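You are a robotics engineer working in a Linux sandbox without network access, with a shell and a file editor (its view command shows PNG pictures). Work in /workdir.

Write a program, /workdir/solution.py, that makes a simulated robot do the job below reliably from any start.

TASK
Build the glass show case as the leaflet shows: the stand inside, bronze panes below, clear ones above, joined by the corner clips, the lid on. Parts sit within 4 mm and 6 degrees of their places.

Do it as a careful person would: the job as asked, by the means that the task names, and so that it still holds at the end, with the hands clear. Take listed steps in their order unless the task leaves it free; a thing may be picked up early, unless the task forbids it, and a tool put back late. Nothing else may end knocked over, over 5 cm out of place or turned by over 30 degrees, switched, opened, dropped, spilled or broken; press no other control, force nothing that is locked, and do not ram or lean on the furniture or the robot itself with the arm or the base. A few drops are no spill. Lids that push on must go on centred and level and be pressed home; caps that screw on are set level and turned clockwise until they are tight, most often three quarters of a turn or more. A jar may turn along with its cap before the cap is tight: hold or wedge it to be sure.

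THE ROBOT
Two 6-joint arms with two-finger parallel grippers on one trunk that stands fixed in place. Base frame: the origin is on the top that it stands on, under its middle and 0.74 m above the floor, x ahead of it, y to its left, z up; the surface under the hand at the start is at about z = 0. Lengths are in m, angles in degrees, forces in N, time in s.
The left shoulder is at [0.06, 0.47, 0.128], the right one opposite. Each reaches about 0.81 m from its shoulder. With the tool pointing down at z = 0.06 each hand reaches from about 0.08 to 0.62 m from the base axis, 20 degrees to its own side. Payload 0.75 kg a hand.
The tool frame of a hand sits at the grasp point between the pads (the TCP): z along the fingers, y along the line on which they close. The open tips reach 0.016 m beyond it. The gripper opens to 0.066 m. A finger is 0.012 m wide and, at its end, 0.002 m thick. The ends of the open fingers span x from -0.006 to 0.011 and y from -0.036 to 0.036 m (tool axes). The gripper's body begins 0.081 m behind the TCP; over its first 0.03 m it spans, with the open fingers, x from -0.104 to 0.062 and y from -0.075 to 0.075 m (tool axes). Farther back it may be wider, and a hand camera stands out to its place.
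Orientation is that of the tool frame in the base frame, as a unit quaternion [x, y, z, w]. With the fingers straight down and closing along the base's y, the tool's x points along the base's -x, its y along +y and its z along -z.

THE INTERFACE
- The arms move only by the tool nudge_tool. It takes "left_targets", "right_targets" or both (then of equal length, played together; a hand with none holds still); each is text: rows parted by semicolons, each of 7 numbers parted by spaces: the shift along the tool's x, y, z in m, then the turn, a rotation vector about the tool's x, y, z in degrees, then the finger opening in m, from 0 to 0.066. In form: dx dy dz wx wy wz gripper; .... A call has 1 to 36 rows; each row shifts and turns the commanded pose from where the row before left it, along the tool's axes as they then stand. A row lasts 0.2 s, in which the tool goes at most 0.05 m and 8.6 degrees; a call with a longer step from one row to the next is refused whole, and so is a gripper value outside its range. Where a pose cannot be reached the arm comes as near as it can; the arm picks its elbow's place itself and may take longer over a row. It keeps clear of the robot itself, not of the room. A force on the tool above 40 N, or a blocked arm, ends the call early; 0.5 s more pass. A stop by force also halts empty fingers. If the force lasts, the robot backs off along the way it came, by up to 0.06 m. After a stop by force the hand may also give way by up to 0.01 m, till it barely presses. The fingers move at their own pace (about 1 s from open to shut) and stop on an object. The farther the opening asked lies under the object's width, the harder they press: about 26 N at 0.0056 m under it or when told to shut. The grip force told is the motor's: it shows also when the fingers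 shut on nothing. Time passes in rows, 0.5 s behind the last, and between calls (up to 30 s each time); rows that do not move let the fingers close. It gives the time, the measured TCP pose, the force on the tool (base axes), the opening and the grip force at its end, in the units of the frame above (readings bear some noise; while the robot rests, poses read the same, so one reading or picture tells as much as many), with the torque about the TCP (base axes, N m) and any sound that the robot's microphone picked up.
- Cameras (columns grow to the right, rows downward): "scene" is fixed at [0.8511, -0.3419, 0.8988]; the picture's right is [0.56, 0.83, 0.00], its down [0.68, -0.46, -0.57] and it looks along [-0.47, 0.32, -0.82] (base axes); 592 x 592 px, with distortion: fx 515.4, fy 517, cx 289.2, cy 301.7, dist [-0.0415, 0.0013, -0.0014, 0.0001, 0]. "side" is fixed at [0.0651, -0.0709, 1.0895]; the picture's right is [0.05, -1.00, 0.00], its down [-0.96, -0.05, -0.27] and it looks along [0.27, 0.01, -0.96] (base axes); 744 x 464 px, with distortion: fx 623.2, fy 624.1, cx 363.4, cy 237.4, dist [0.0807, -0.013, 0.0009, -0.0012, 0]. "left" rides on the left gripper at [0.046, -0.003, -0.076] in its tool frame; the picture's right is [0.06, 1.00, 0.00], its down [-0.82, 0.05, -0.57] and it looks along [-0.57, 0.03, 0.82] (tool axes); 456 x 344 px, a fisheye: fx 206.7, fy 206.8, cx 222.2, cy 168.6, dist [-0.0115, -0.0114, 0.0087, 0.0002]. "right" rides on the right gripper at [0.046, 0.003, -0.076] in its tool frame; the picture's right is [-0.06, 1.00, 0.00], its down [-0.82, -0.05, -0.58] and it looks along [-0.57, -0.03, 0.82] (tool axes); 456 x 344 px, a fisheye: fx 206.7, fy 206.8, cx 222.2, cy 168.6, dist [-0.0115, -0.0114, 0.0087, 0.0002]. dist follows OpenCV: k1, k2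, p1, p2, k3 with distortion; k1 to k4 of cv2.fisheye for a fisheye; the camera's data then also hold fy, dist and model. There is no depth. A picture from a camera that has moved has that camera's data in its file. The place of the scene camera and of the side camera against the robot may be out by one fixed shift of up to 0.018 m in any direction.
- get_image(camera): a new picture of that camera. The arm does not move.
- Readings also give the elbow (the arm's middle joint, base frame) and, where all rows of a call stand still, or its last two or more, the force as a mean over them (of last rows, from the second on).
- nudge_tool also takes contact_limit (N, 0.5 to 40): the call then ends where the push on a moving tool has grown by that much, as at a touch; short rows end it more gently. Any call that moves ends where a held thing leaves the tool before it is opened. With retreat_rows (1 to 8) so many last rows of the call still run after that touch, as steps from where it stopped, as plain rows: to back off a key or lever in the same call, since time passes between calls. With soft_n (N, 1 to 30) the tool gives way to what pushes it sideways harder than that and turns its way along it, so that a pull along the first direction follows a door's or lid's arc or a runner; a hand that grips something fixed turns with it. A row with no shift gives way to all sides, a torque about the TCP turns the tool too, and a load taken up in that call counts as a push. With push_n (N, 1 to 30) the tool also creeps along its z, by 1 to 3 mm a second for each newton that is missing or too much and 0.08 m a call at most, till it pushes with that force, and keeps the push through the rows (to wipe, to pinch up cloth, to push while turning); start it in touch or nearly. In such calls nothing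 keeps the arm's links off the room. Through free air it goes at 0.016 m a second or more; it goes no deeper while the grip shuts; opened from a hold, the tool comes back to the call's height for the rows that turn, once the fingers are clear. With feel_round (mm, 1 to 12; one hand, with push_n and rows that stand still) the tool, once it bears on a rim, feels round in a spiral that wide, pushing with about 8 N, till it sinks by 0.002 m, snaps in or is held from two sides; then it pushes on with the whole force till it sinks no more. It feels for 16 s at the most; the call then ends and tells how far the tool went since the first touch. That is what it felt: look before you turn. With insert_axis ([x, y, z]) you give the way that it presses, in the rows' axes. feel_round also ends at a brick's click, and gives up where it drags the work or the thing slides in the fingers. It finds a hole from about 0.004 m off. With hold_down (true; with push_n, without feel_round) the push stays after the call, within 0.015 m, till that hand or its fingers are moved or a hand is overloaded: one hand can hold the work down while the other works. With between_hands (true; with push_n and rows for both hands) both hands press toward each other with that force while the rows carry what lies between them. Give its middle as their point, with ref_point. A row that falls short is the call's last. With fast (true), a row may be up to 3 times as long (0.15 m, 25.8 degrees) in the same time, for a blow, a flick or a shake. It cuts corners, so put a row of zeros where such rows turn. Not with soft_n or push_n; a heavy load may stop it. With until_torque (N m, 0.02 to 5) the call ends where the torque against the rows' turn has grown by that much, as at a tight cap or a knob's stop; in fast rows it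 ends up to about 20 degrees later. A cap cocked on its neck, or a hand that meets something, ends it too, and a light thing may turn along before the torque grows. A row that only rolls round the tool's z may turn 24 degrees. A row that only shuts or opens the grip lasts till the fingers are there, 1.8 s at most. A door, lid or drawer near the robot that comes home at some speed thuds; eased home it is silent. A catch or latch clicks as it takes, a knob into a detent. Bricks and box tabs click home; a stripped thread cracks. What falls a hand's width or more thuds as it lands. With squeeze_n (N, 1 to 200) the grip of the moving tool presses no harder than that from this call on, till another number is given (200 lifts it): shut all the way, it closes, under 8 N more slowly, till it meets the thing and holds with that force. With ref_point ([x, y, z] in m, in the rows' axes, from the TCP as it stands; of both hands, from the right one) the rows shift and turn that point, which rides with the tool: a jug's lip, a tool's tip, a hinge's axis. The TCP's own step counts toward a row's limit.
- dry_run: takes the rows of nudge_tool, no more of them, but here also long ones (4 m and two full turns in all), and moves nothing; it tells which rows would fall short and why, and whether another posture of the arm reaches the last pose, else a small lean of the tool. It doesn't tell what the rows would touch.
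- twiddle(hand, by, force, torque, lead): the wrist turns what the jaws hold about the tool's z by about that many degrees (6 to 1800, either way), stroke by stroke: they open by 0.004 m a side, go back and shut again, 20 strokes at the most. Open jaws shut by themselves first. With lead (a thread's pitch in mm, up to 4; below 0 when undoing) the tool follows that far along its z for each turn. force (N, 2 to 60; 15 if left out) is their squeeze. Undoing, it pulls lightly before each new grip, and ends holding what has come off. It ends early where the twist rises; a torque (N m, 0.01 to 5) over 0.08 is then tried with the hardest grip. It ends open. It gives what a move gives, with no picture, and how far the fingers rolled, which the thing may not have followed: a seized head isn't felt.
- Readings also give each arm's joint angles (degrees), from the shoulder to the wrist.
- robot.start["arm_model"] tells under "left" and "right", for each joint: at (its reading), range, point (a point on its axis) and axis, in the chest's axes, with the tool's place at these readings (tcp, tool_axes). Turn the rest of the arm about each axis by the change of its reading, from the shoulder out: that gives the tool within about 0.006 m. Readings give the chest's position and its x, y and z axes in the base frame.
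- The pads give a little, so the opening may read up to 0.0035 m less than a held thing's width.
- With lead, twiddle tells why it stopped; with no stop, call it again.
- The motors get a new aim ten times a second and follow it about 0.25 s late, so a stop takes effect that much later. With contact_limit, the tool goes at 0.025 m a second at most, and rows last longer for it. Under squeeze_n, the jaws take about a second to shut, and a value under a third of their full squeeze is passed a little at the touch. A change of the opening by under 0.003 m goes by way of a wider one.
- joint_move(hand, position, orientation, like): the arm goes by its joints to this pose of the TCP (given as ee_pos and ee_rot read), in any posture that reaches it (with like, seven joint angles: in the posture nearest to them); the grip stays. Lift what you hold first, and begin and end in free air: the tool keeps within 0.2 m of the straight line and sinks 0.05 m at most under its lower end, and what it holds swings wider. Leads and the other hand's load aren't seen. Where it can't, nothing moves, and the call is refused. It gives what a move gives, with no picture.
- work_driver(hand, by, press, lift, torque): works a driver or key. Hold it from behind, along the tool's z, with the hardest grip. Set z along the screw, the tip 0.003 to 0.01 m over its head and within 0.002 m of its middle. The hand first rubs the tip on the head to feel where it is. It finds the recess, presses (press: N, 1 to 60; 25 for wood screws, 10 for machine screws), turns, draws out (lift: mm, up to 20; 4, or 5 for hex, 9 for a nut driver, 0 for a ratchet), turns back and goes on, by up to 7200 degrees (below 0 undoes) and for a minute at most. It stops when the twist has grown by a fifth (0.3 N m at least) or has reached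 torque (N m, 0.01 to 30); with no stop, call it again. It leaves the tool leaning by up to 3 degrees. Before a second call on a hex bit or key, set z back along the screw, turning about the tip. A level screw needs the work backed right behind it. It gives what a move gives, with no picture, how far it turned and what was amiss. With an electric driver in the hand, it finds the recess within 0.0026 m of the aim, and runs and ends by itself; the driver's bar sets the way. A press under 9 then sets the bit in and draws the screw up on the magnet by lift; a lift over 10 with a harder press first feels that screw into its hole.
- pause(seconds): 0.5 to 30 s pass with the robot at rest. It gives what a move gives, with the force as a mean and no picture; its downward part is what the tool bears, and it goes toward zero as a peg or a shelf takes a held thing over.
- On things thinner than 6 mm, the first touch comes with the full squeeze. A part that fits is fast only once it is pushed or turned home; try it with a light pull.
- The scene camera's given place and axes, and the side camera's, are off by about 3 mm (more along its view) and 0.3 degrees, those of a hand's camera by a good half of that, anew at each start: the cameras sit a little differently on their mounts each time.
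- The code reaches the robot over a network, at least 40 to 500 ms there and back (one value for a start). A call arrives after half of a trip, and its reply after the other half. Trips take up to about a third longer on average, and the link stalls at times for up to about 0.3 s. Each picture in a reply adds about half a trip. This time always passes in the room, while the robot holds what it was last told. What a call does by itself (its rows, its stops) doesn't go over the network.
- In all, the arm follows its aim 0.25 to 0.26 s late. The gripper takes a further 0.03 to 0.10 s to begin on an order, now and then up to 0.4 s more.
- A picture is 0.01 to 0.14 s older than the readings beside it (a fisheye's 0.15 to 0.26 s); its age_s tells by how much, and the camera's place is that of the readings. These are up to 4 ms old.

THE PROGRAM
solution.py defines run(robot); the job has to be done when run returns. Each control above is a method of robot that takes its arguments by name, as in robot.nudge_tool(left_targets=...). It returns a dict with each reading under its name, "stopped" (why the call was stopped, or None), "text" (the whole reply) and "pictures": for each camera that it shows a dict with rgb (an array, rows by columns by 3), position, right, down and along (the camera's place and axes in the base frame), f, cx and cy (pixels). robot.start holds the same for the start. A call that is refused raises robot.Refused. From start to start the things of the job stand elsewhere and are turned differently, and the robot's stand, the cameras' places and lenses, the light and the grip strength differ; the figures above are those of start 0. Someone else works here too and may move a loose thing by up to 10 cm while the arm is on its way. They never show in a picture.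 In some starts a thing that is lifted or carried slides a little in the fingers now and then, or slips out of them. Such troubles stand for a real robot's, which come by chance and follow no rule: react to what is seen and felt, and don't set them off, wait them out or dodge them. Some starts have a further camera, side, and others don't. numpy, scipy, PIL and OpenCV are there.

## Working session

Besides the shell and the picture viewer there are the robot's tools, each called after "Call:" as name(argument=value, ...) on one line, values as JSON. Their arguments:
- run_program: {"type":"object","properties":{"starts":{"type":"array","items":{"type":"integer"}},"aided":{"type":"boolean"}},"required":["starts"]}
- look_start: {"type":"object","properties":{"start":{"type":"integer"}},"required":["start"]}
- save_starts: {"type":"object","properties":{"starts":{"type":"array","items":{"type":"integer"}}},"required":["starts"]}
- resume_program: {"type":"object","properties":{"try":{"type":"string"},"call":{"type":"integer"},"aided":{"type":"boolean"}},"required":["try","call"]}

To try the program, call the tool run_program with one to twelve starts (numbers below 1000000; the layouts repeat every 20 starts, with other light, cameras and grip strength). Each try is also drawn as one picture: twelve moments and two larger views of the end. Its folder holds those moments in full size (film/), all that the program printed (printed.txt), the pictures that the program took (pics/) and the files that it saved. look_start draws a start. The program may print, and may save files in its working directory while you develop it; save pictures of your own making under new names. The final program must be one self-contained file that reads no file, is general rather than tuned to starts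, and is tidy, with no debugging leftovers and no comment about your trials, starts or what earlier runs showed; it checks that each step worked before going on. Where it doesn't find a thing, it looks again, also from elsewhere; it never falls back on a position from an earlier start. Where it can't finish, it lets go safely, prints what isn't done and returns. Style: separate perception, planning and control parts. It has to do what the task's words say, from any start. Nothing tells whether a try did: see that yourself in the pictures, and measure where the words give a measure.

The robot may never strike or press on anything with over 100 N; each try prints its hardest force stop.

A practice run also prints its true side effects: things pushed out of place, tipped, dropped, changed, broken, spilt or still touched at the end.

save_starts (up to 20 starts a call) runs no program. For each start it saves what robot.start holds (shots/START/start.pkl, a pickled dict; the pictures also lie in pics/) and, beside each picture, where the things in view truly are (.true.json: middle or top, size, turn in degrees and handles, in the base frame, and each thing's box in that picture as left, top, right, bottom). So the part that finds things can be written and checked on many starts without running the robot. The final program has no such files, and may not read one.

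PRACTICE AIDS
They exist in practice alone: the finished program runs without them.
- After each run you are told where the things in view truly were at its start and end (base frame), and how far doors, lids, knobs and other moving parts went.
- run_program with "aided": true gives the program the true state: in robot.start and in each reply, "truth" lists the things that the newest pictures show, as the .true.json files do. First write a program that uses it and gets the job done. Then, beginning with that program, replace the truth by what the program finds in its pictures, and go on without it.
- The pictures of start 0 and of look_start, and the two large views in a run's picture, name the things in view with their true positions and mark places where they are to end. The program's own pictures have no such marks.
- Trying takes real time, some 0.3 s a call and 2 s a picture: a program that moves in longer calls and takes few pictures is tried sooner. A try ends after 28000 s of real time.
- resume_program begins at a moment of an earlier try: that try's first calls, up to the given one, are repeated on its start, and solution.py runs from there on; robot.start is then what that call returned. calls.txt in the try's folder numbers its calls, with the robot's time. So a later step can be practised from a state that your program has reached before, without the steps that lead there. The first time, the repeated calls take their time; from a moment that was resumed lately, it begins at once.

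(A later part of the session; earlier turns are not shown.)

View /workdir/v/all_scene.png

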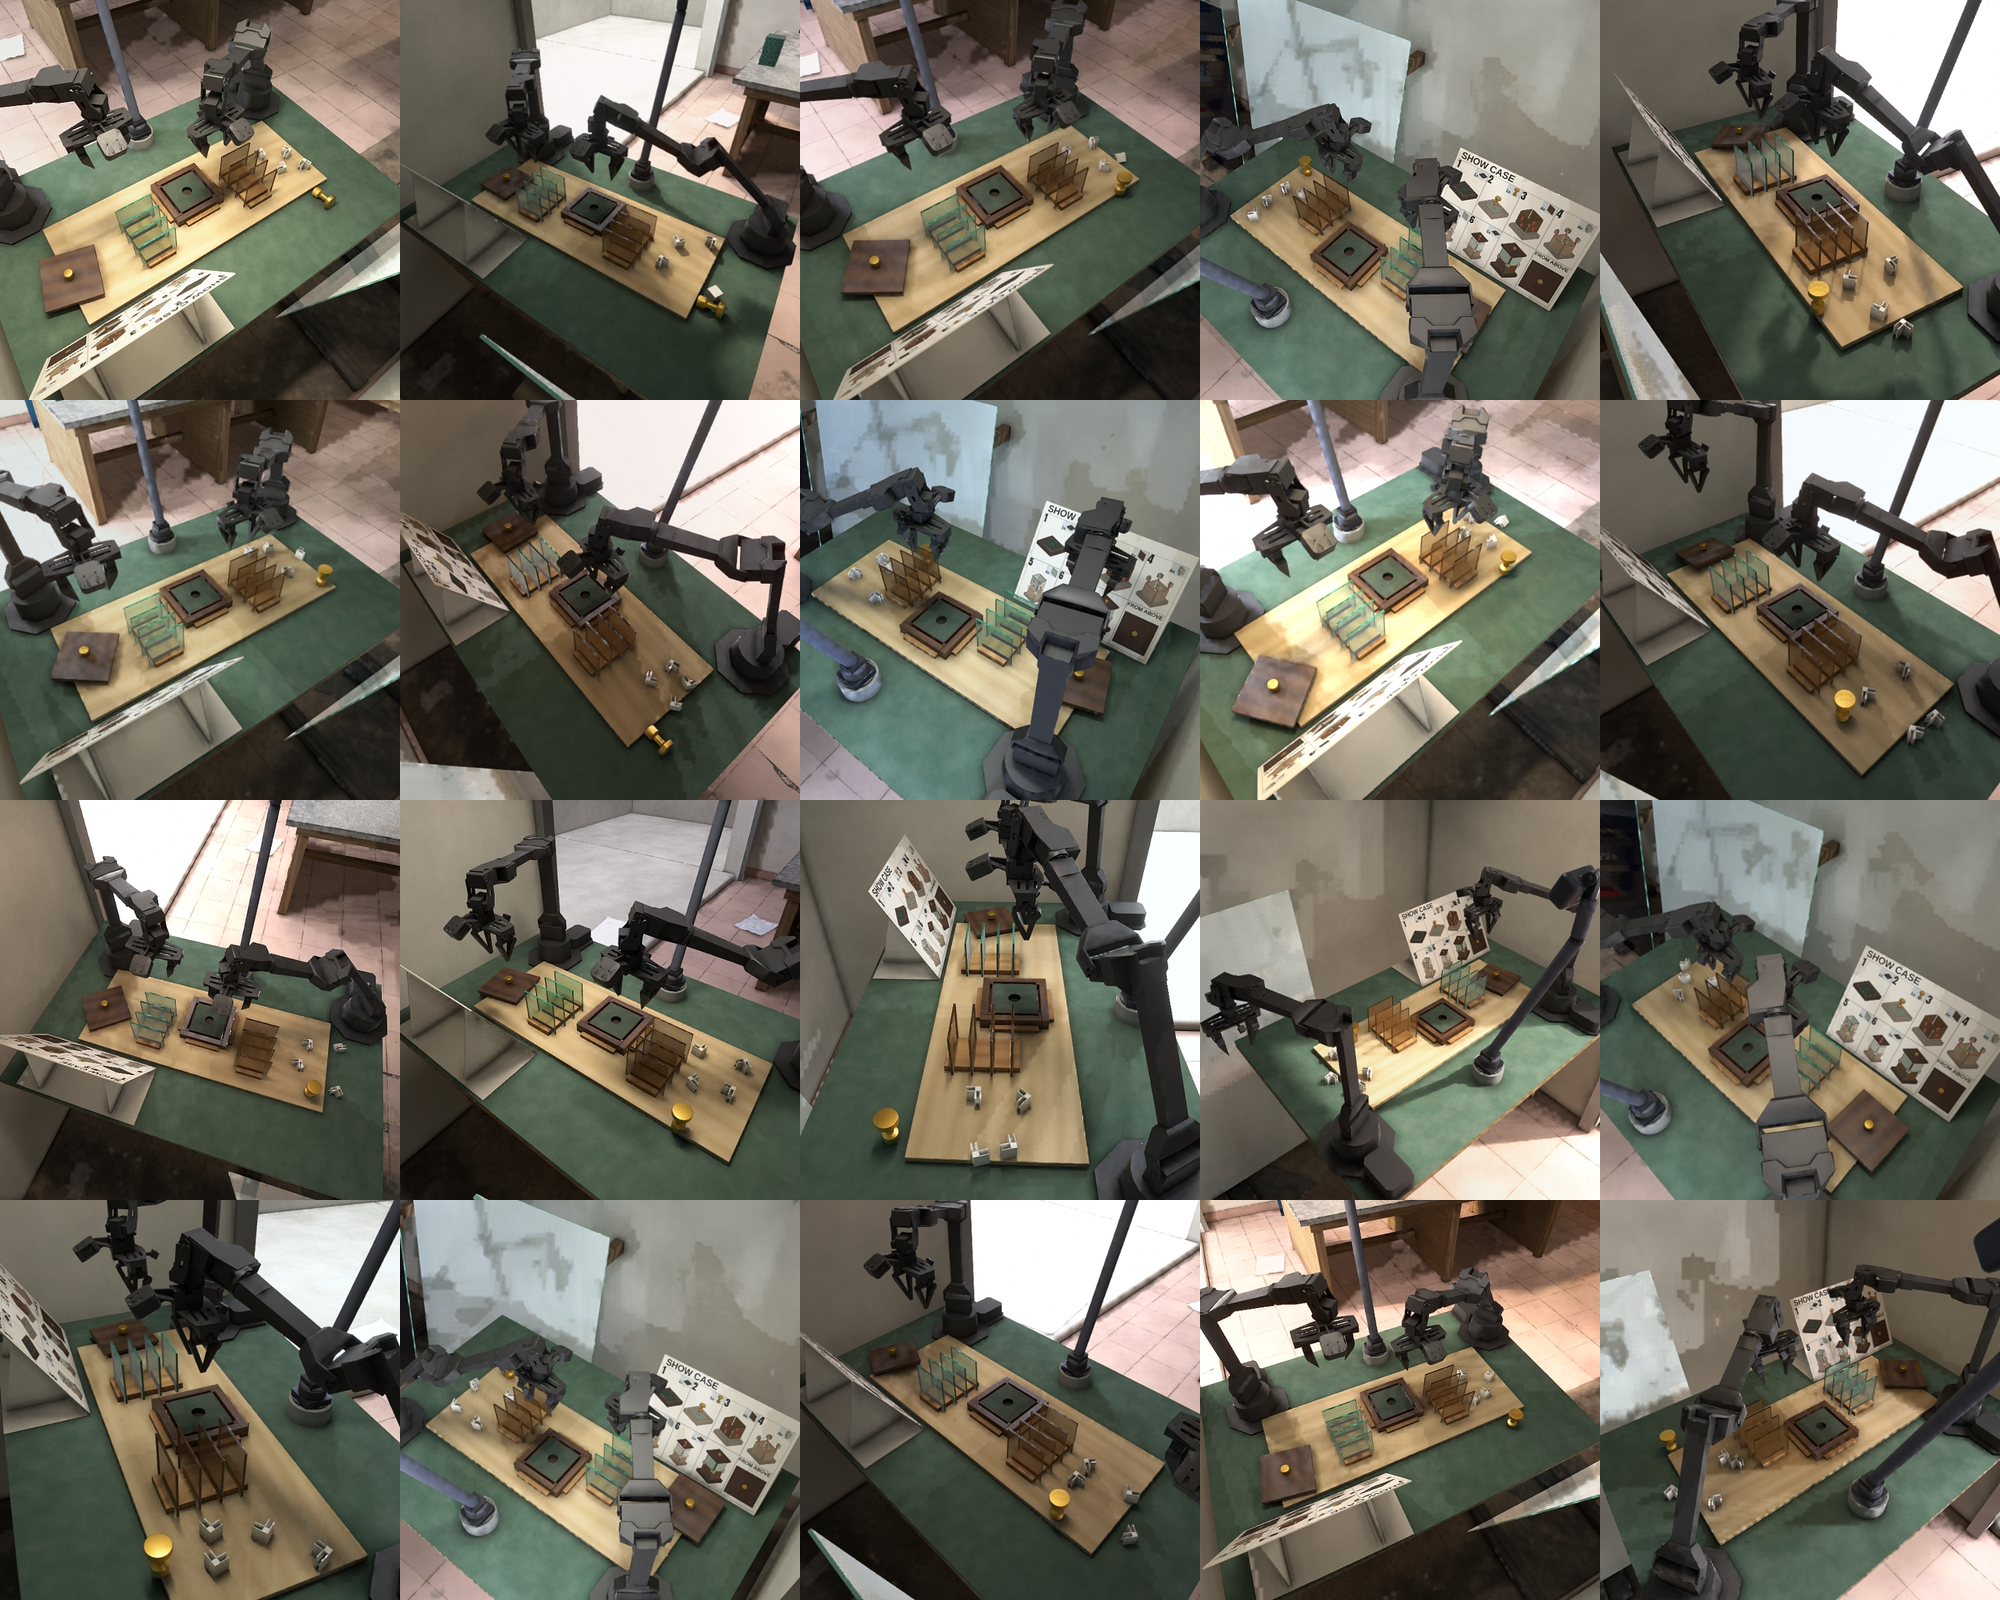

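View /workdir/v/leaf.png

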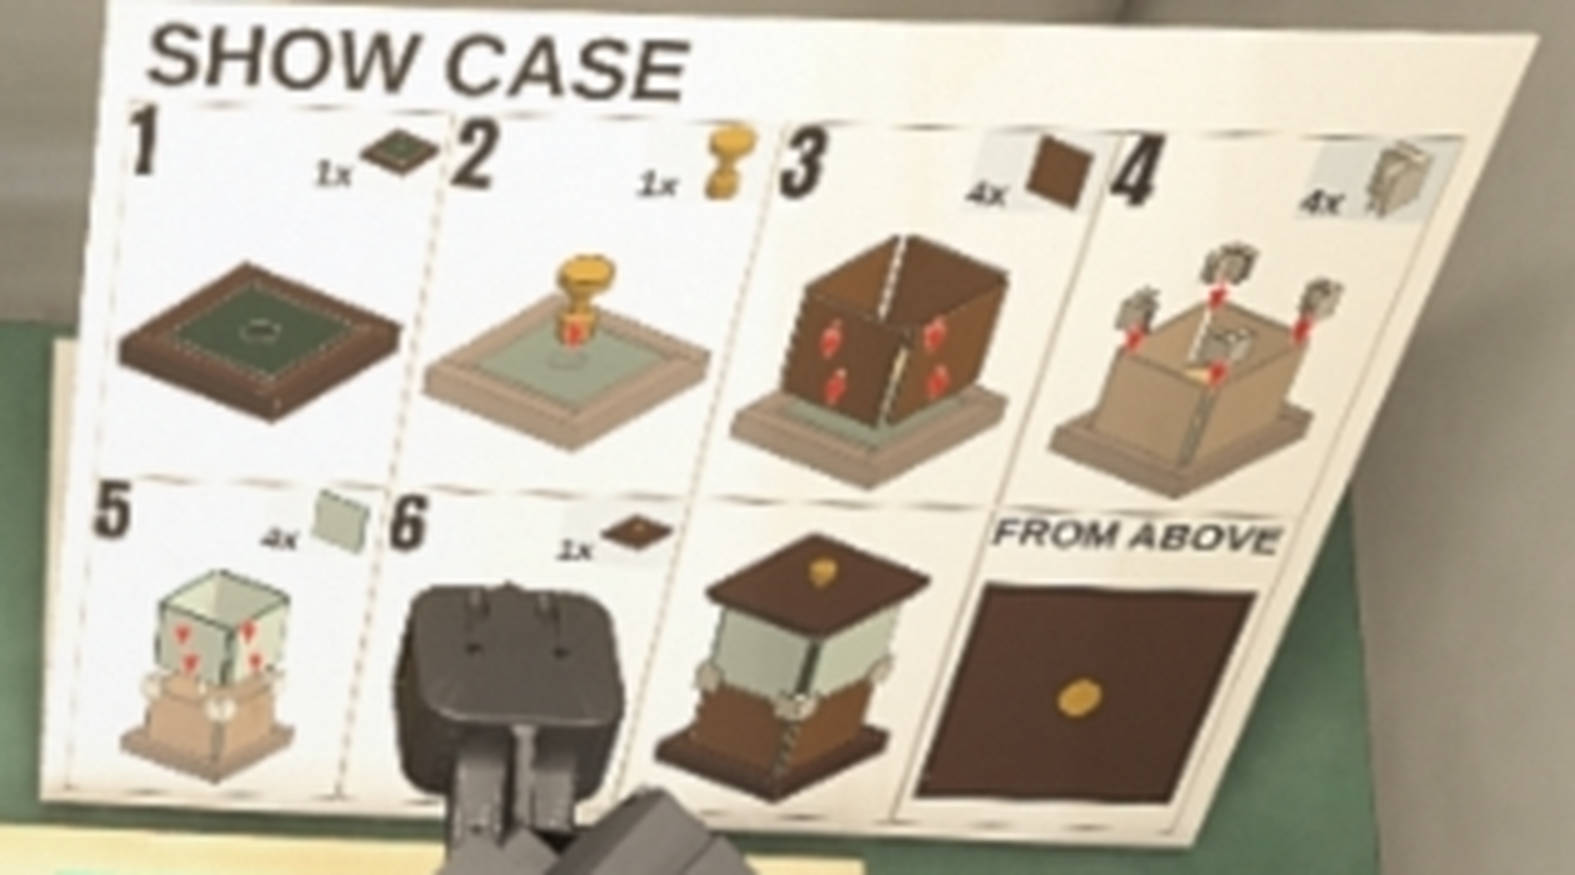

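```bash
cd /workdir; cat > solution.py <<'EOF'
import numpy as np, time, pickle
from scipy.spatial.transform import Rotation as Rot
def pose(r,h): return np.array(r[h+'_ee_pos']), Rot.from_quat(r[h+'_ee_rot']).as_matrix()
def rows(p0,R0,p1,R1,g,step=0.04,ang=8):
    rv=Rot.from_matrix(R0.T@R1).as_rotvec()
    n=int(max(1,np.ceil(np.linalg.norm(p1-p0)/step),np.ceil(np.degrees(np.linalg.norm(rv))/ang)))
    out=[];R=R0
    for i in range(n):
        d=R.T@(p1-p0)/n
        out.append(list(d)+list(np.degrees(rv/n))+[g]); R=R@Rot.from_rotvec(rv/n).as_matrix()
    return out
def txt(rs): return '; '.join(' '.join('%.5f'%v for v in r) for r in rs)
def down(yaw): return Rot.from_euler('z',yaw,degrees=True).as_matrix()@np.diag([-1.,1,-1])
def run(robot):
    r=robot.start
    print([a for a in dir(robot) if not a.startswith('_')])
    def show(tag,r,t0):
        print(tag,'real %.2f'%(time.time()-t0),r['clock'],r['left_ee_pos'],r['left_ee_rot'],r['left_force'],r['left_width'],r['stopped'],list(r.get('pictures',{})))
    for i in range(3):
        t0=time.time(); r=robot.nudge_tool(left_targets='0 0 0 0 0 0 0.066'); show('zero',r,t0)
    print(r['text']); print(r.keys())
    for i in range(6):
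        t0=time.time(); r=robot.nudge_tool(left_targets='0.001 0 0 0 0 0 0.066'); show('1mm',r,t0)
    for i in range(8):
        t0=time.time(); r=robot.nudge_tool(left_targets='-0.001 0 0 0 0 0 0.066'); show('-1mm',r,t0)
    for i in range(2):
        t0=time.time(); r=robot.nudge_tool(left_targets='0 0 -0.02 0 0 0 0.066'); show('up20',r,t0)
    for i in range(2):
        t0=time.time(); r=robot.nudge_tool(left_targets='0 0 0.02 0 0 0 0.066'); show('dn20',r,t0)
    t0=time.time(); r=robot.pause(seconds=1); show('pause',r,t0)
    t0=time.time(); r=robot.get_image(camera='left'); print(r['text'], r.keys(), time.time()-t0)
    print(r.get('truth'))
    t0=time.time(); r=robot.dry_run(left_targets='0 0 0 0 0 170 0.066; 0 0.6 0 0 0 0 0.066'); print(r['text'], time.time()-t0)
EOF
```

```text
(no output)
```

Call:
run_program(starts=[0], aided=true)

```text
start 0: the program ran to its end; ended at 21 s after 24 calls; force stops 0; side effects: none; picture: runs/002_start0/film.png
truly, at the start (base frame, m): display stand middle [0.546, 0.351, 0.019], turned 83.0 degrees; case lid middle [0.364, -0.406, 0.037], turned -104.0 degrees; bronze pane middle [0.31, 0.175, 0.07], turned -90.0 degrees; clear pane middle [0.31, -0.175, 0.07], turned -90.0 degrees; corner clip middle [0.347, 0.368, 0.031], turned 16.0 degrees; bronze pane middle [0.352, 0.175, 0.07], turned -90.0 degrees; clear pane middle [0.352, -0.175, 0.07], turned -90.0 degrees; corner clip middle [0.307, 0.288, 0.031], turned 73.0 degrees; bronze pane middle [0.394, 0.175, 0.07], turned -90.0 degrees; clear pane middle [0.394, -0.175, 0.07], turned -90.0 degrees; corner clip middle [0.425, 0.382, 0.031], turned 103.0 degrees; bronze pane middle [0.436, 0.175, 0.07], turned -90.0 degrees; clear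 pane middle [0.436, -0.175, 0.07], turned -90.0 degrees; corner clip middle [0.389, 0.308, 0.031], turned -12.0 degrees; case plinth middle [0.305, 0.0, 0.029], turned -90.0 degrees; show case job board middle [0.335, 0.0, 0.016], turned -90.0 degrees
truly, at the end (base frame, m): display stand middle [0.546, 0.351, 0.019], turned 83.0 degrees; case lid middle [0.364, -0.406, 0.037], turned -104.0 degrees; bronze pane middle [0.31, 0.175, 0.07], turned -90.0 degrees; clear pane middle [0.31, -0.175, 0.07], turned -90.0 degrees; corner clip middle [0.347, 0.368, 0.031], turned 16.0 degrees; bronze pane middle [0.352, 0.175, 0.07], turned -90.0 degrees; clear pane middle [0.352, -0.175, 0.07], turned -90.0 degrees; corner clip middle [0.307, 0.288, 0.031], turned 73.0 degrees; bronze pane middle [0.394, 0.175, 0.07], turned -90.0 degrees; clear pane middle [0.394, -0.175, 0.07], turned -90.0 degrees; corner clip middle [0.425, 0.382, 0.031], turned 103.0 degrees; bronze pane middle [0.436, 0.175, 0.07], turned -90.0 degrees; clear pane middle [0.436, -0.175, 0.07], turned -90.0 degrees; corner clip middle [0.389, 0.308, 0.031], turned -12.0 degrees; case plinth middle [0.305, 0.0, 0.029], turned -90.0 degrees; show case job board middle [0.335, 0.0, 0.016], turned -90.0 degrees
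uth', 'pictures']) 1.3210463523864746
[{'name': 'display stand', 'centre': [0.546, 0.351, 0.019], 'size': [0.044, 0.044, 0.068], 'yaw': 83.0, 'tilt': 83, 'foot_top_z': [-0.016, 0.054]}, {'name': 'case lid', 'centre': [0.364, -0.406, 0.037], 'size': [0.152, 0.152, 0.043], 'yaw': -104.0, 'tilt': 0, 'foot_top_z': [0.015, 0.058]}, {'name': 'bronze pane', 'centre': [0.31, 0.175, 0.07], 'size': [0.109, 0.005, 0.109], 'yaw': -90.0, 'tilt': 0, 'foot_top_z': [0.015, 0.124]}, {'name': 'clear pane', 'centre': [0.31, -0.175, 0.07], 'size': [0.109, 0.005, 0.109], 'yaw': -90.0, 'tilt': 0, 'foot_top_z': [0.015, 0.124]}, {'name': 'corner clip', 'centre': [0.347, 0.368, 0.031], 'size': [0.029, 0.029, 0.031], 'yaw': 16.0, 'tilt': 0, 'foot_top_z': [0.015, 0.046]}, {'name': 'bronze pane', 'centre': [0.352, 0.175, 0.07], 'size': [0.109, 0.005, 0.109], 'yaw': -90.0, 'tilt': 0, 'foot_top_z': [0.015, 0.124]}, {'name': 'clear pane', 'centre': [0.352, -0.175, 0.07], 'size': [0.109, 0.005, 0.109], 'yaw': -90.0, 'tilt': 0, 'foot_top_z': [0.015, 0.124]}, {'name': 'corner clip', 'centre': [0.307, 0.288, 0.031], 'size': [0.029, 0.029, 0.031], 'yaw': 73.0, 'tilt': 0, 'foot_top_z': [0.015, 0.046]}, {'name': 'bronze pane', 'centre': [0.394, 0.175, 0.07], 'size': [0.109, 0.005, 0.109], 'yaw': -90.0, 'tilt': 0, 'foot_top_z': [0.015, 0.124]}, {'name': 'clear pane', 'centre': [0.394, -0.175, 0.07], 'size': [0.109, 0.005, 0.109], 'yaw': -90.0, 'tilt': 0, 'foot_top_z': [0.015, 0.124]}, {'name': 'corner clip', 'centre': [0.425, 0.382, 0.031], 'size': [0.029, 0.029, 0.031], 'yaw': 103.0, 'tilt': 0, 'foot_top_z': [0.015, 0.046]}, {'name': 'bronze pane', 'centre': [0.436, 0.175, 0.07], 'size': [0.109, 0.005, 0.109], 'yaw': -90.0, 'tilt': 0, 'foot_top_z': [0.015, 0.124]}, {'name': 'clear pane', 'centre': [0.436, -0.175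, 0.07], 'size': [0.109, 0.005, 0.109], 'yaw': -90.0, 'tilt': 0, 'foot_top_z': [0.015, 0.124]}, {'name': 'corner clip', 'centre': [0.389, 0.308, 0.031], 'size': [0.029, 0.029, 0.031], 'yaw': -12.0, 'tilt': 0, 'foot_top_z': [0.015, 0.046]}, {'name': 'case plinth', 'centre': [0.305, 0.0, 0.029], 'size': [0.164, 0.164, 0.028], 'yaw': -90.0, 'tilt': 0, 'foot_top_z': [0.015, 0.043]}, {'name': 'show case job board', 'centre': [0.335, 0.0, 0.016], 'size': [0.84, 0.33, 0.031], 'yaw': -90.0, 'tilt': 0, 'foot_top_z': [0.0, 0.031]}]
left hand would fall short: row 2 (row 2: the arm is stretched; short by 0.572 m and 0.0 degrees; no clear posture reaches the last pose from here) 0.4544394016265869
```

```bash
cd /workdir; ls -R runs/002_start0 | head -40; cut -c1-330 runs/002_start0/printed.txt | head -70; head -5 runs/002_start0/calls.txt
```

```text
runs/002_start0:
calls.txt
film
film.png
pics
printed.txt
solution.py

runs/002_start0/film:
00_0s.png
01_0s.png
02_5s.png
03_5s.png
04_5s.png
05_11s.png
06_11s.png
07_17s.png
08_17s.png
09_17s.png
10_21s.png
11_21s.png

runs/002_start0/pics:
000_left.json
000_left.png
000_right.json
000_right.png
000_scene.json
000_scene.png
000_side.json
000_side.png
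026_left.json
026_left.png
['Refused', 'start']
zero real 0.70 0.9 [0.3475, 0.069, 0.2327] [0.001, 1.0, 0.005, -0.004] [2.1, -3.3, 2.3] 0.0661 None []
zero real 0.68 1.8 [0.3475, 0.069, 0.2326] [0.001, 1.0, 0.005, -0.004] [3.4, -2.7, 2.3] 0.0661 None []
zero real 0.63 2.7 [0.3474, 0.069, 0.2325] [0.001, 1.0, 0.005, -0.004] [1.6, -2.0, 2.6] 0.0661 None []
clock: 2.7
left_ee_pos: [0.3474, 0.069, 0.2325]
left_ee_rot: [0.001, 1.0, 0.005, -0.004]
left_force: [1.6, -2.0, 2.6]
left_mean force: [2.22, -2.54, 2.28]
left_torque: [0.1, 0.08, -0.01]
left_width: 0.0661
left_finger_force: 0.1
left_joint angles: [54.3, 31.3, 0.0, 43.4, 0.1, 106.0, 54.2]
left_elbow: [0.1834, 0.3032, 0.3558]
right_ee_pos: [0.2873, -0.2074, 0.3004]
right_ee_rot: [-0.001, 1.0, -0.003, -0.003]
right_force: [-0.4, -0.1, -0.8]
right_mean force: [-0.91, -0.7, -0.87]
right_torque: [0.01, -0.05, 0.02]
right_width: 0.0658
right_finger_force: 0.0
right_joint angles: [49.1, -0.3, 0.0, 76.5, 0.1, 104.4, 49.0]
right_elbow: [0.0987, -0.4271, 0.4277]
left joints allow a turn about the tool's z of: [230.0, -120.0]
chest position: [-0.0001, -0.0002, 0.128]
chest axes: [[1.0, 0.0, 0.0], [0.0, 1.0, 0.0], [0.0, 0.0, 1.0]]
dict_keys(['stopped', 'text', 'clock', 'left_ee_pos', 'left_ee_rot', 'left_force', 'left_mean force', 'left_torque', 'left_width', 'left_finger_force', 'left_joint angles', 'left_elbow', 'right_ee_pos', 'right_ee_rot', 'right_force', 'right_mean force', 'right_torque', 'right_width', 'right_finger_force', 'right_joint angles', '
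1mm real 0.64 3.6 [0.3474, 0.069, 0.2324] [0.001, 1.0, 0.005, -0.004] [3.3, -4.4, 2.9] 0.0661 None []
1mm real 0.58 4.5 [0.3464, 0.0684, 0.2292] [0.002, 1.0, 0.008, -0.006] [4.3, -6.1, 4.4] 0.0661 None []
1mm real 0.69 5.4 [0.3463, 0.0684, 0.229] [0.002, 1.0, 0.008, -0.006] [4.1, -6.1, 3.3] 0.0661 None []
1mm real 1.36 6.3 [0.3461, 0.0688, 0.2273] [0.002, 1.0, 0.009, -0.007] [4.9, -6.4, 3.9] 0.0661 None []
1mm real 0.66 7.2 [0.3446, 0.0682, 0.2255] [0.002, 1.0, 0.01, -0.008] [5.7, -7.7, 3.3] 0.0661 None []
1mm real 0.64 8.1 [0.3436, 0.0676, 0.2239] [0.002, 1.0, 0.012, -0.009] [6.4, -8.6, 3.1] 0.0661 None []
-1mm real 0.62 9.0 [0.3434, 0.0676, 0.2237] [0.002, 1.0, 0.012, -0.009] [3.2, -2.5, 0.8] 0.0661 None []
-1mm real 0.62 9.9 [0.3434, 0.0676, 0.2239] [0.002, 1.0, 0.012, -0.009] [-1.9, 2.4, -3.2] 0.0661 None []
-1mm real 0.62 10.8 [0.3435, 0.0676, 0.2243] [0.002, 1.0, 0.011, -0.009] [-1.5, 2.0, -3.3] 0.0661 None []
-1mm real 1.32 11.7 [0.3447, 0.0682, 0.2253] [0.001, 1.0, 0.01, -0.008] [-2.8, 4.2, -4.3] 0.0661 None []
-1mm real 0.64 12.6 [0.345, 0.0682, 0.2272] [0.001, 1.0, 0.009, -0.007] [-3.2, 4.6, -3.6] 0.0661 None []
-1mm real 0.76 13.7 [0.346, 0.0682, 0.2321] [0.001, 1.0, 0.005, -0.004] [-2.2, 2.8, -2.8] 0.0661 None []
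-1mm real 0.70 14.7 [0.3465, 0.0685, 0.2335] [0.001, 1.0, 0.004, -0.003] [-2.9, 2.9, -2.0] 0.0661 None []
-1mm real 0.66 15.6 [0.3468, 0.0687, 0.2335] [0.001, 1.0, 0.004, -0.003] [0.4, 0.6, 0.3] 0.0661 None []
up20 real 0.65 16.5 [0.3475, 0.0692, 0.257] [0.001, 1.0, 0.001, -0.001] [-6.4, 7.8, -5.6] 0.0661 None []
up20 real 1.35 17.4 [0.3476, 0.0693, 0.2751] [0.001, 1.0, 0.004, -0.004] [-3.8, 4.7, -3.4] 0.0661 None []
dn20 real 0.63 18.3 [0.3519, 0.0651, 0.2434] [0.001, 1.0, 0.012, -0.01] [5.5, -8.3, 4.5] 0.0661 None []
dn20 real 0.60 19.2 [0.351, 0.0661, 0.2214] [0.001, 1.0, 0.014, -0.01] [6.2, -8.8, 3.4] 0.0661 None []
pause real 0.90 20.9 [0.3511, 0.0661, 0.2204] [0.001, 1.0, 0.014, -0.01] [5.8, -9.6, 3.8] 0.0661 None []
taken dict_keys(['stopped', 'text', 'taken', 'truth', 'pictures']) 1.3210463523864746
[{'name': 'display stand', 'centre': [0.546, 0.351, 0.019], 'size': [0.044, 0.044, 0.068], 'yaw': 83.0, 'tilt': 83, 'foot_top_z': [-0.016, 0.054]}, {'name': 'case lid', 'centre': [0.364, -0.406, 0.037], 'size': [0.152, 0.152, 0.043], 'yaw': -104.0, 'tilt': 0, 'foot_top_z': [0.015, 0.058]}, {'name': 'bronze pane', 'centre': [0.31
left hand would fall short: row 2 (row 2: the arm is stretched; short by 0.572 m and 0.0 degrees; no clear posture reaches the last pose from here) 0.4544394016265869
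1 0.9 s nudge_tool
2 1.8 s nudge_tool
3 2.7 s nudge_tool
4 3.6 s nudge_tool
5 4.5 s nudge_tool
```

```bash
cd /workdir; mkdir -p dev; cat > dev/base.py <<'EOF'
import numpy as np, time, pickle
from scipy.spatial.transform import Rotation as Rot
def pose(r,h): return np.array(r[h+'_ee_pos']), Rot.from_quat(r[h+'_ee_rot']).as_matrix()
def rows(p0,R0,p1,R1,g,step=0.04,ang=8):
    rv=Rot.from_matrix(R0.T@R1).as_rotvec()
    n=int(max(1,np.ceil(np.linalg.norm(p1-p0)/step),np.ceil(np.degrees(np.linalg.norm(rv))/ang)))
    out=[];R=R0
    for i in range(n):
        d=R.T@(p1-p0)/n
        out.append(list(d)+list(np.degrees(rv/n))+[g]); R=R@Rot.from_rotvec(rv/n).as_matrix()
    return out
def txt(rs): return '; '.join(' '.join('%.6f'%v for v in r) for r in rs)
def down(yaw,pitch=0,roll=0): return Rot.from_euler('z',yaw,degrees=True).as_matrix()@np.diag([-1.,1,-1])@Rot.from_euler('yx',[pitch,roll],degrees=True).as_matrix()
class B:
    def __init__(s,robot):
        s.r=robot; s.last=robot.start; s.log=[]; s.pics=[]
        s.cmd={h:pose(robot.start,h) for h in('left','right')}; s.g={'left':.066,'right':.066}
    def rec(s,tag,h,r):
        s.last=r; s.log.append(dict(tag=tag,h=h,cmd=s.cmd[h],r={k:v for k,v in r.items() if k!='pictures'}))
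    def go(s,h,p,R,g=None,hold=1,tag='',step=.04,**kw):
        if g is not None: s.g[h]=g
        p=np.array(p,float)
        rs=rows(*s.cmd[h],p,R,s.g[h],step)+[[0]*6+[s.g[h]]]*hold
        while rs:
            r=s.r.nudge_tool(**{h+'_targets':txt(rs[:36])},**kw); rs=rs[36:]
        s.cmd[h]=(p,R); s.rec(tag,h,r)
        pm,Rm=pose(r,h)
        print(tag,h,np.round(p,4),'err',np.round((pm-p)*1000,1),np.round(np.degrees(Rot.from_matrix(Rm@R.T).as_rotvec()),2),r[h+'_force'],r[h+'_width'],r['stopped'])
        return r
    def pic(s,c,tag=''):
        r=s.r.get_image(camera=c); p=r['pictures'][c]
        s.pics.append(dict(tag=tag,cam=c,p=p,read={k:v for k,v in s.last.items() if k!='pictures'},truth=r.get('truth'))); return p
    def save(s,name='log.pkl'): pickle.dump(dict(log=s.log,pics=s.pics,start={k:v for k,v in s.r.start.items()}),open(name,'wb'))
EOF
cat > dev/e1.py <<'EOF'
def run(robot):
    b=B(robot)
    L='left'
    # plinth from several sides
    b.go(L,[0.305,0.0,0.20],down(0)); b.pic(L,'pl')
    b.go(L,[0.305,0.0,0.15],down(0)); b.pic(L,'pl')
    b.go(L,[0.27,0.0,0.10],down(0)); b.pic(L,'pl')
    b.go(L,[0.27,0.0,0.075],down(0)); b.pic(L,'pl')
    b.go(L,[0.27,-0.05,0.075],down(0)); b.pic(L,'pl')
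    b.go(L,[0.27,0.0,0.20],down(0))
    b.go(L,[0.305,0.0,0.20],down(-90)); b.pic(L,'pl')
    b.go(L,[0.305,0.0,0.15],down(-90,25)); b.pic(L,'pl')
    b.go(L,[0.305,0.0,0.20],down(-45,0)); b.pic(L,'pl')
    b.go(L,[0.37,0.175,0.20],down(-90,0)); b.pic(L,'rack')
    b.go(L,[0.37,0.175,0.16],down(-90,0)); b.pic(L,'rack')
    b.go(L,[0.37,0.33,0.16],down(-90,0)); b.pic(L,'rack')
    b.go(L,[0.37,0.35,0.16],down(0,0)); b.pic(L,'clips')
    for yaw in (0,45,90,-45):
        b.go(L,[0.347,0.368,0.075],down(yaw,0)); b.pic(L,'clip')
    b.go(L,[0.347,0.368,0.075],down(0,0))
    b.go(L,[0.425,0.382,0.075],down(0,0)); b.pic(L,'clip')
    b.go(L,[0.425,0.382,0.075],down(13,30)); b.pic(L,'clip')
    b.go(L,[0.425,0.382,0.075],down(13,-25)); b.pic(L,'clip')
    b.go(L,[0.546,0.351,0.09],down(0,0)); b.pic(L,'stand')
    b.go(L,[0.4,0.351,0.2],down(0,0))
    R='right'
    b.go(R,[0.364,-0.406,0.15],down(0)); b.pic(R,'lid')
    b.go(R,[0.364,-0.406,0.09],down(0)); b.pic(R,'lid')
    b.go(R,[0.364,-0.406,0.2],down(0))
    b.go(R,[0.37,-0.175,0.2],down(90)); b.pic(R,'rack')
    b.go(R,[0.37,-0.175,0.16],down(90)); b.pic(R,'rack')
    b.save()
EOF
cat dev/base.py dev/e1.py > solution.py
```

```text
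(no output)
```

Call:
run_program(starts=[0])

```text
start 0: the program ran to its end; ended at 61 s after 52 calls; force stops 1, the hardest at 48 N; side effects: none; picture: runs/003_start0/film.png
truly, at the start (base frame, m): display stand middle [0.546, 0.351, 0.019], turned 83.0 degrees; case lid middle [0.364, -0.406, 0.037], turned -104.0 degrees; bronze pane middle [0.31, 0.175, 0.07], turned -90.0 degrees; clear pane middle [0.31, -0.175, 0.07], turned -90.0 degrees; corner clip middle [0.347, 0.368, 0.031], turned 16.0 degrees; bronze pane middle [0.352, 0.175, 0.07], turned -90.0 degrees; clear pane middle [0.352, -0.175, 0.07], turned -90.0 degrees; corner clip middle [0.307, 0.288, 0.031], turned 73.0 degrees; bronze pane middle [0.394, 0.175, 0.07], turned -90.0 degrees; clear pane middle [0.394, -0.175, 0.07], turned -90.0 degrees; corner clip middle [0.425, 0.382, 0.031], turned 103.0 degrees; bronze pane middle [0.436, 0.175, 0.07], turned -90.0 degrees; clear pane middle [0.436, -0.175, 0.07], turned -90.0 degrees; corner clip middle [0.389, 0.308, 0.031], turned -12.0 degrees; case plinth middle [0.305, 0.0, 0.029], turned -90.0 degrees; show case job board middle [0.335, 0.0, 0.016], turned -90.0 degrees
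truly, at the end (base frame, m): display stand middle [0.546, 0.351, 0.019], turned 83.0 degrees; case lid middle [0.364, -0.406, 0.037], turned -104.0 degrees; bronze pane middle [0.31, 0.175, 0.07], turned -90.0 degrees; clear pane middle [0.31, -0.175, 0.07], turned -90.0 degrees; corner clip middle [0.33, 0.35, 0.031], turned 51.0 degrees; bronze pane middle [0.352, 0.175, 0.07], turned -90.0 degrees; clear pane middle [0.352, -0.175, 0.07], turned -90.0 degrees; corner clip middle [0.307, 0.288, 0.031], turned 73.0 degrees; bronze pane middle [0.394, 0.175, 0.07], turned -90.0 degrees; clear pane middle [0.394, -0.175, 0.07], turned -90.0 degrees; corner clip middle [0.425, 0.382, 0.031], turned 103.0 degrees; bronze pane middle [0.436, 0.175, 0.07], turned -90.0 degrees; clear pane middle [0.436, -0.175, 0.07], turned -90.0 degrees; corner clip middle [0.458, 0.277, 0.031], turned -17.0 degrees; case plinth middle [0.305, 0.0, 0.029], turned -90.0 degrees; show case job board middle [0.335, 0.0, 0.016], turned -90.0 degrees
11] [-3.9, 9.9, -1.5] 0.0661 None
 left [0.27 0.   0.2 ] err [ -1.4  -1.2 -19.8] [1.95 0.57 0.  ] [-1.4, 1.8, -2.6] 0.0661 None
 left [0.305 0.    0.2  ] err [-1.   1.3  3.6] [ 0.   -0.32 -0.  ] [-3.5, 7.6, -2.9] 0.0661 None
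 left [0.305 0.    0.15 ] err [ 0.4  2.4 41.2] [-19.08  -0.31   0.27] [-2.0, 4.6, -0.5] 0.0661 None
 left [0.305 0.    0.2  ] err [ 0.  15.6 22.3] [-17.31   0.57  -0.45] [4.5, -7.7, 3.3] 0.0661 None
 left [0.37  0.175 0.2  ] err [  0.    7.4 -27. ] [-18.39   0.65  -0.  ] [4.7, -3.2, 1.1] 0.0661 None
 left [0.37  0.175 0.16 ] err [ -0.2  -3.2 -11.4] [-19.55  -0.49   0.08] [1.1, -1.2, 2.1] 0.0661 None
 left [0.37 0.33 0.16] err [ -0.1 -14.2 -72.7] [-19.2    1.14  -0.08] [5.2, -0.9, -0.2] 0.0661 None
 left [0.37 0.35 0.16] err [ -0.4 -15.3 -79.2] [-19.34   0.69  -0.35] [3.9, -0.8, -0.6] 0.0661 None
 left [0.347 0.368 0.075] err [ 30.2 -42.7  -5.5] [-21.09  -6.11  -1.61] [-3.4, 0.8, -1.3] 0.0661 stopped in row 3 (left hand): the force on the tool passed its limit at 48 N (the readings are from after the stop); the commanded pose is now the measured one
 left [0.347 0.368 0.075] err [ 29.3 -41.3  -4.8] [-21.09  -5.74  -1.94] [0.0, 0.5, -0.4] 0.0661 None
 left [0.347 0.368 0.075] err [ 29.7 -41.3  -4.6] [-20.87  -5.71  -1.71] [-2.3, 0.9, -1.5] 0.0661 None
 left [0.347 0.368 0.075] err [ 30.5 -41.9  -4.4] [-20.84  -5.72  -1.02] [-2.3, -0.2, -0.1] 0.0661 None
 left [0.347 0.368 0.075] err [ 30.8 -41.8  -4.3] [-20.75  -6.    -1.61] [-1.3, 0.0, 0.0] 0.0661 None
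 left [0.425 0.382 0.075] err [ 29.9 -44.2   0.4] [-20.98  -5.99  -1.04] [-5.8, 0.7, -0.3] 0.0661 None
 left [0.425 0.382 0.075] err [ 30.9 -43.1   0.6] [-20.86  -6.09  -1.84] [-6.0, 0.2, -0.7] 0.0661 None
 left [0.425 0.382 0.075] err [ 31.4 -42.4  -8.2] [-20.62  -4.88  -0.97] [4.6, -0.8, -1.1] 0.0661 None
 left [0.546 0.351 0.09 ] err [ 25.8 -36.5  21.2] [-20.87  -5.88  -1.15] [-8.0, 1.2, -1.6] 0.0661 None
 left [0.4   0.351 0.2  ] err [21.4  0.6 -8. ] [-20.98  -5.19  -1.38] [6.6, -1.1, 0.7] 0.0661 None
 right [ 0.364 -0.406  0.15 ] err [0.4 1.  5.4] [ 0.57 -0.46  0.23] [0.3, -0.3, 1.6] 0.0658 None
 right [ 0.364 -0.406  0.09 ] err [1.4 0.8 5.1] [ 0.57 -0.46  0.11] [-0.3, 0.3, 2.2] 0.0658 None
 right [ 0.364 -0.406  0.2  ] err [-2.  -0.3 -7.1] [0.34 1.49 0.23] [0.7, 0.3, -2.9] 0.0658 None
 right [ 0.37  -0.175  0.2  ] err [ 1.1 -2.1  1.7] [ 0.16 -0.   -0.4 ] [-3.2, -3.4, -2.6] 0.0658 None
 right [ 0.37  -0.175  0.16 ] err [ 1.2 -1.   6.2] [ 0.49 -0.16 -0.32] [0.9, 1.0, 1.8] 0.0658 None
```

```bash
cd /workdir; head -8 runs/003_start0/printed.txt; ls runs/003_start0; python3 -c "
import pickle
d=pickle.load(open('runs/003_start0/log.pkl','rb'))
for i in (4,5,7): print(d['log'][i]['r']['text'][:700]); print('..', d['log'][i]['r']['text'][-500:]);print()
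from PIL import Image
P=d['pics']
W=Image.new('RGB',(456*4,344*3))
for k,i in enumerate([0,1,2,3,4,5,8,9,19,20,21,22]):
    W.paste(Image.fromarray(P[i]['p']['rgb']),((k%4)*456,(k//4)*344))
W.save('v/a.png')
"
```

```text
 left [0.305 0.    0.2  ] err [-0.3  0.7  5.3] [0. 0. 0.] [-1.6, 2.1, 0.0] 0.0661 None
 left [0.305 0.    0.15 ] err [  1.1  -1.6 -12.8] [ 1.6   0.69 -0.11] [5.5, -10.1, 1.7] 0.0661 None
 left [0.27 0.   0.1 ] err [  1.1  -0.7 -13.2] [ 1.6   0.46 -0.11] [4.4, -8.1, 0.2] 0.0661 None
 left [0.27  0.    0.075] err [ 1.  -1.  -3.7] [ 0.69  0.11 -0.11] [2.4, -6.0, 1.2] 0.0661 None
 left [ 0.27  -0.05   0.075] err [ 1.2 -0.2  2.2] [ 0.   -0.34 -0.11] [-3.9, 9.9, -1.5] 0.0661 None
 left [0.27 0.   0.2 ] err [ -1.4  -1.2 -19.8] [1.95 0.57 0.  ] [-1.4, 1.8, -2.6] 0.0661 None
 left [0.305 0.    0.2  ] err [-1.   1.3  3.6] [ 0.   -0.32 -0.  ] [-3.5, 7.6, -2.9] 0.0661 None
 left [0.305 0.    0.15 ] err [ 0.4  2.4 41.2] [-19.08  -0.31   0.27] [-2.0, 4.6, -0.5] 0.0661 None
calls.txt
film
film.png
log.pkl
pics
printed.txt
solution.py
clock: 7.8
left_ee_pos: [0.2712, -0.0502, 0.0772]
left_ee_rot: [0.001, 1.0, 0.0, 0.003]
left_force: [-3.9, 9.9, -1.5]
left_torque: [-0.16, -0.01, -0.02]
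left_width: 0.0661
left_finger_force: 0.0
left_joint angles: [68.0, 47.5, 0.0, 44.5, -0.2, 88.0, 67.8]
left_elbow: [0.1567, 0.2277, 0.2869]
right_ee_pos: [0.2874, -0.2074, 0.3006]
right_ee_rot: [-0.001, 1.0, -0.003, -0.003]
right_force: [-0.3, -0.5, -1.0]
right_torque: [0.01, -0.04, -0.01]
right_width: 0.0658
right_finger_force: 0.0
right_joint angles: [49.1, -0.3, 0.0, 76.4, 0.1, 104.4, 49.0]
right_elbow: [0.0987, -0.4271, 0.4277]
left joints allow a turn about the tool's z of: [240.0, -100.0]
chest position: [-0.0001, -0.0002, 0.128]
chest
.. ft_elbow: [0.1567, 0.2277, 0.2869]
right_ee_pos: [0.2874, -0.2074, 0.3006]
right_ee_rot: [-0.001, 1.0, -0.003, -0.003]
right_force: [-0.3, -0.5, -1.0]
right_torque: [0.01, -0.04, -0.01]
right_width: 0.0658
right_finger_force: 0.0
right_joint angles: [49.1, -0.3, 0.0, 76.4, 0.1, 104.4, 49.0]
right_elbow: [0.0987, -0.4271, 0.4277]
left joints allow a turn about the tool's z of: [240.0, -100.0]
chest position: [-0.0001, -0.0002, 0.128]
chest axes: [[1.0, 0.0, 0.0], [0.0, 1.0, 0.0], [0.0, 0.0, 1.0]]

clock: 9.8
left_ee_pos: [0.2686, -0.0012, 0.1802]
left_ee_rot: [0.0, 1.0, 0.017, -0.005]
left_force: [-1.4, 1.8, -2.6]
left_torque: [-0.13, -0.04, 0.0]
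left_width: 0.0661
left_finger_force: 0.0
left_joint angles: [66.2, 36.4, 0.0, 44.8, -0.2, 100.9, 66.1]
left_elbow: [0.152, 0.2593, 0.3354]
right_ee_pos: [0.2874, -0.2074, 0.3006]
right_ee_rot: [-0.001, 1.0, -0.003, -0.003]
right_force: [-0.8, -1.0, -0.8]
right_torque: [0.0, -0.05, 0.0]
right_width: 0.0658
right_finger_force: 0.1
right_joint angles: [49.1, -0.3, 0.0, 76.4, 0.1, 104.4, 49.0]
right_elbow: [0.0987, -0.4271, 0.4277]
left joints allow a turn about the tool's z of: [240.0, -110.0]
chest position: [-0.0001, -0.0002, 0.128]
chest axe
.. ]
left_elbow: [0.152, 0.2593, 0.3354]
right_ee_pos: [0.2874, -0.2074, 0.3006]
right_ee_rot: [-0.001, 1.0, -0.003, -0.003]
right_force: [-0.8, -1.0, -0.8]
right_torque: [0.0, -0.05, 0.0]
right_width: 0.0658
right_finger_force: 0.1
right_joint angles: [49.1, -0.3, 0.0, 76.4, 0.1, 104.4, 49.0]
right_elbow: [0.0987, -0.4271, 0.4277]
left joints allow a turn about the tool's z of: [240.0, -110.0]
chest position: [-0.0001, -0.0002, 0.128]
chest axes: [[1.0, 0.0, 0.0], [0.0, 1.0, 0.0], [0.0, 0.0, 1.0]]

clock: 14.5
left_ee_pos: [0.3054, 0.0024, 0.1912]
left_ee_rot: [0.704, 0.708, 0.038, -0.035]
left_force: [-2.0, 4.6, -0.5]
left_torque: [-0.13, -0.05, -0.04]
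left_width: 0.0661
left_finger_force: 0.0
left_joint angles: [63.4, 51.5, 0.0, 14.6, -3.4, 119.1, -27.9]
left_elbow: [0.1817, 0.2227, 0.266]
left hand out of reach, approached as far as the arm can: row 2 (row 2: the arm is stretched; short by 0.012 m and 6.0 degrees)
right_ee_pos: [0.2874, -0.2074, 0.3007]
right_ee_rot: [-0.001, 1.0, -0.003, -0.003]
right_force: [-0.5, 0.0, 0.0]
right_torque: [0.05, -0.01, 0.0]
right_width: 0.0658
right_finger_force: 0.1
right_joint angles: [49.1, -0.3, 0.0, 76.4, 0.1, 104.4, 49.0]
right_elbow: [0.0987
.. hed; short by 0.012 m and 6.0 degrees)
right_ee_pos: [0.2874, -0.2074, 0.3007]
right_ee_rot: [-0.001, 1.0, -0.003, -0.003]
right_force: [-0.5, 0.0, 0.0]
right_torque: [0.05, -0.01, 0.0]
right_width: 0.0658
right_finger_force: 0.1
right_joint angles: [49.1, -0.3, 0.0, 76.4, 0.1, 104.4, 49.0]
right_elbow: [0.0987, -0.4271, 0.4277]
left joints allow a turn about the tool's z of: [140.0, -200.0]
chest position: [-0.0001, -0.0002, 0.128]
chest axes: [[1.0, 0.0, 0.0], [0.0, 1.0, 0.0], [0.0, 0.0, 1.0]]
```

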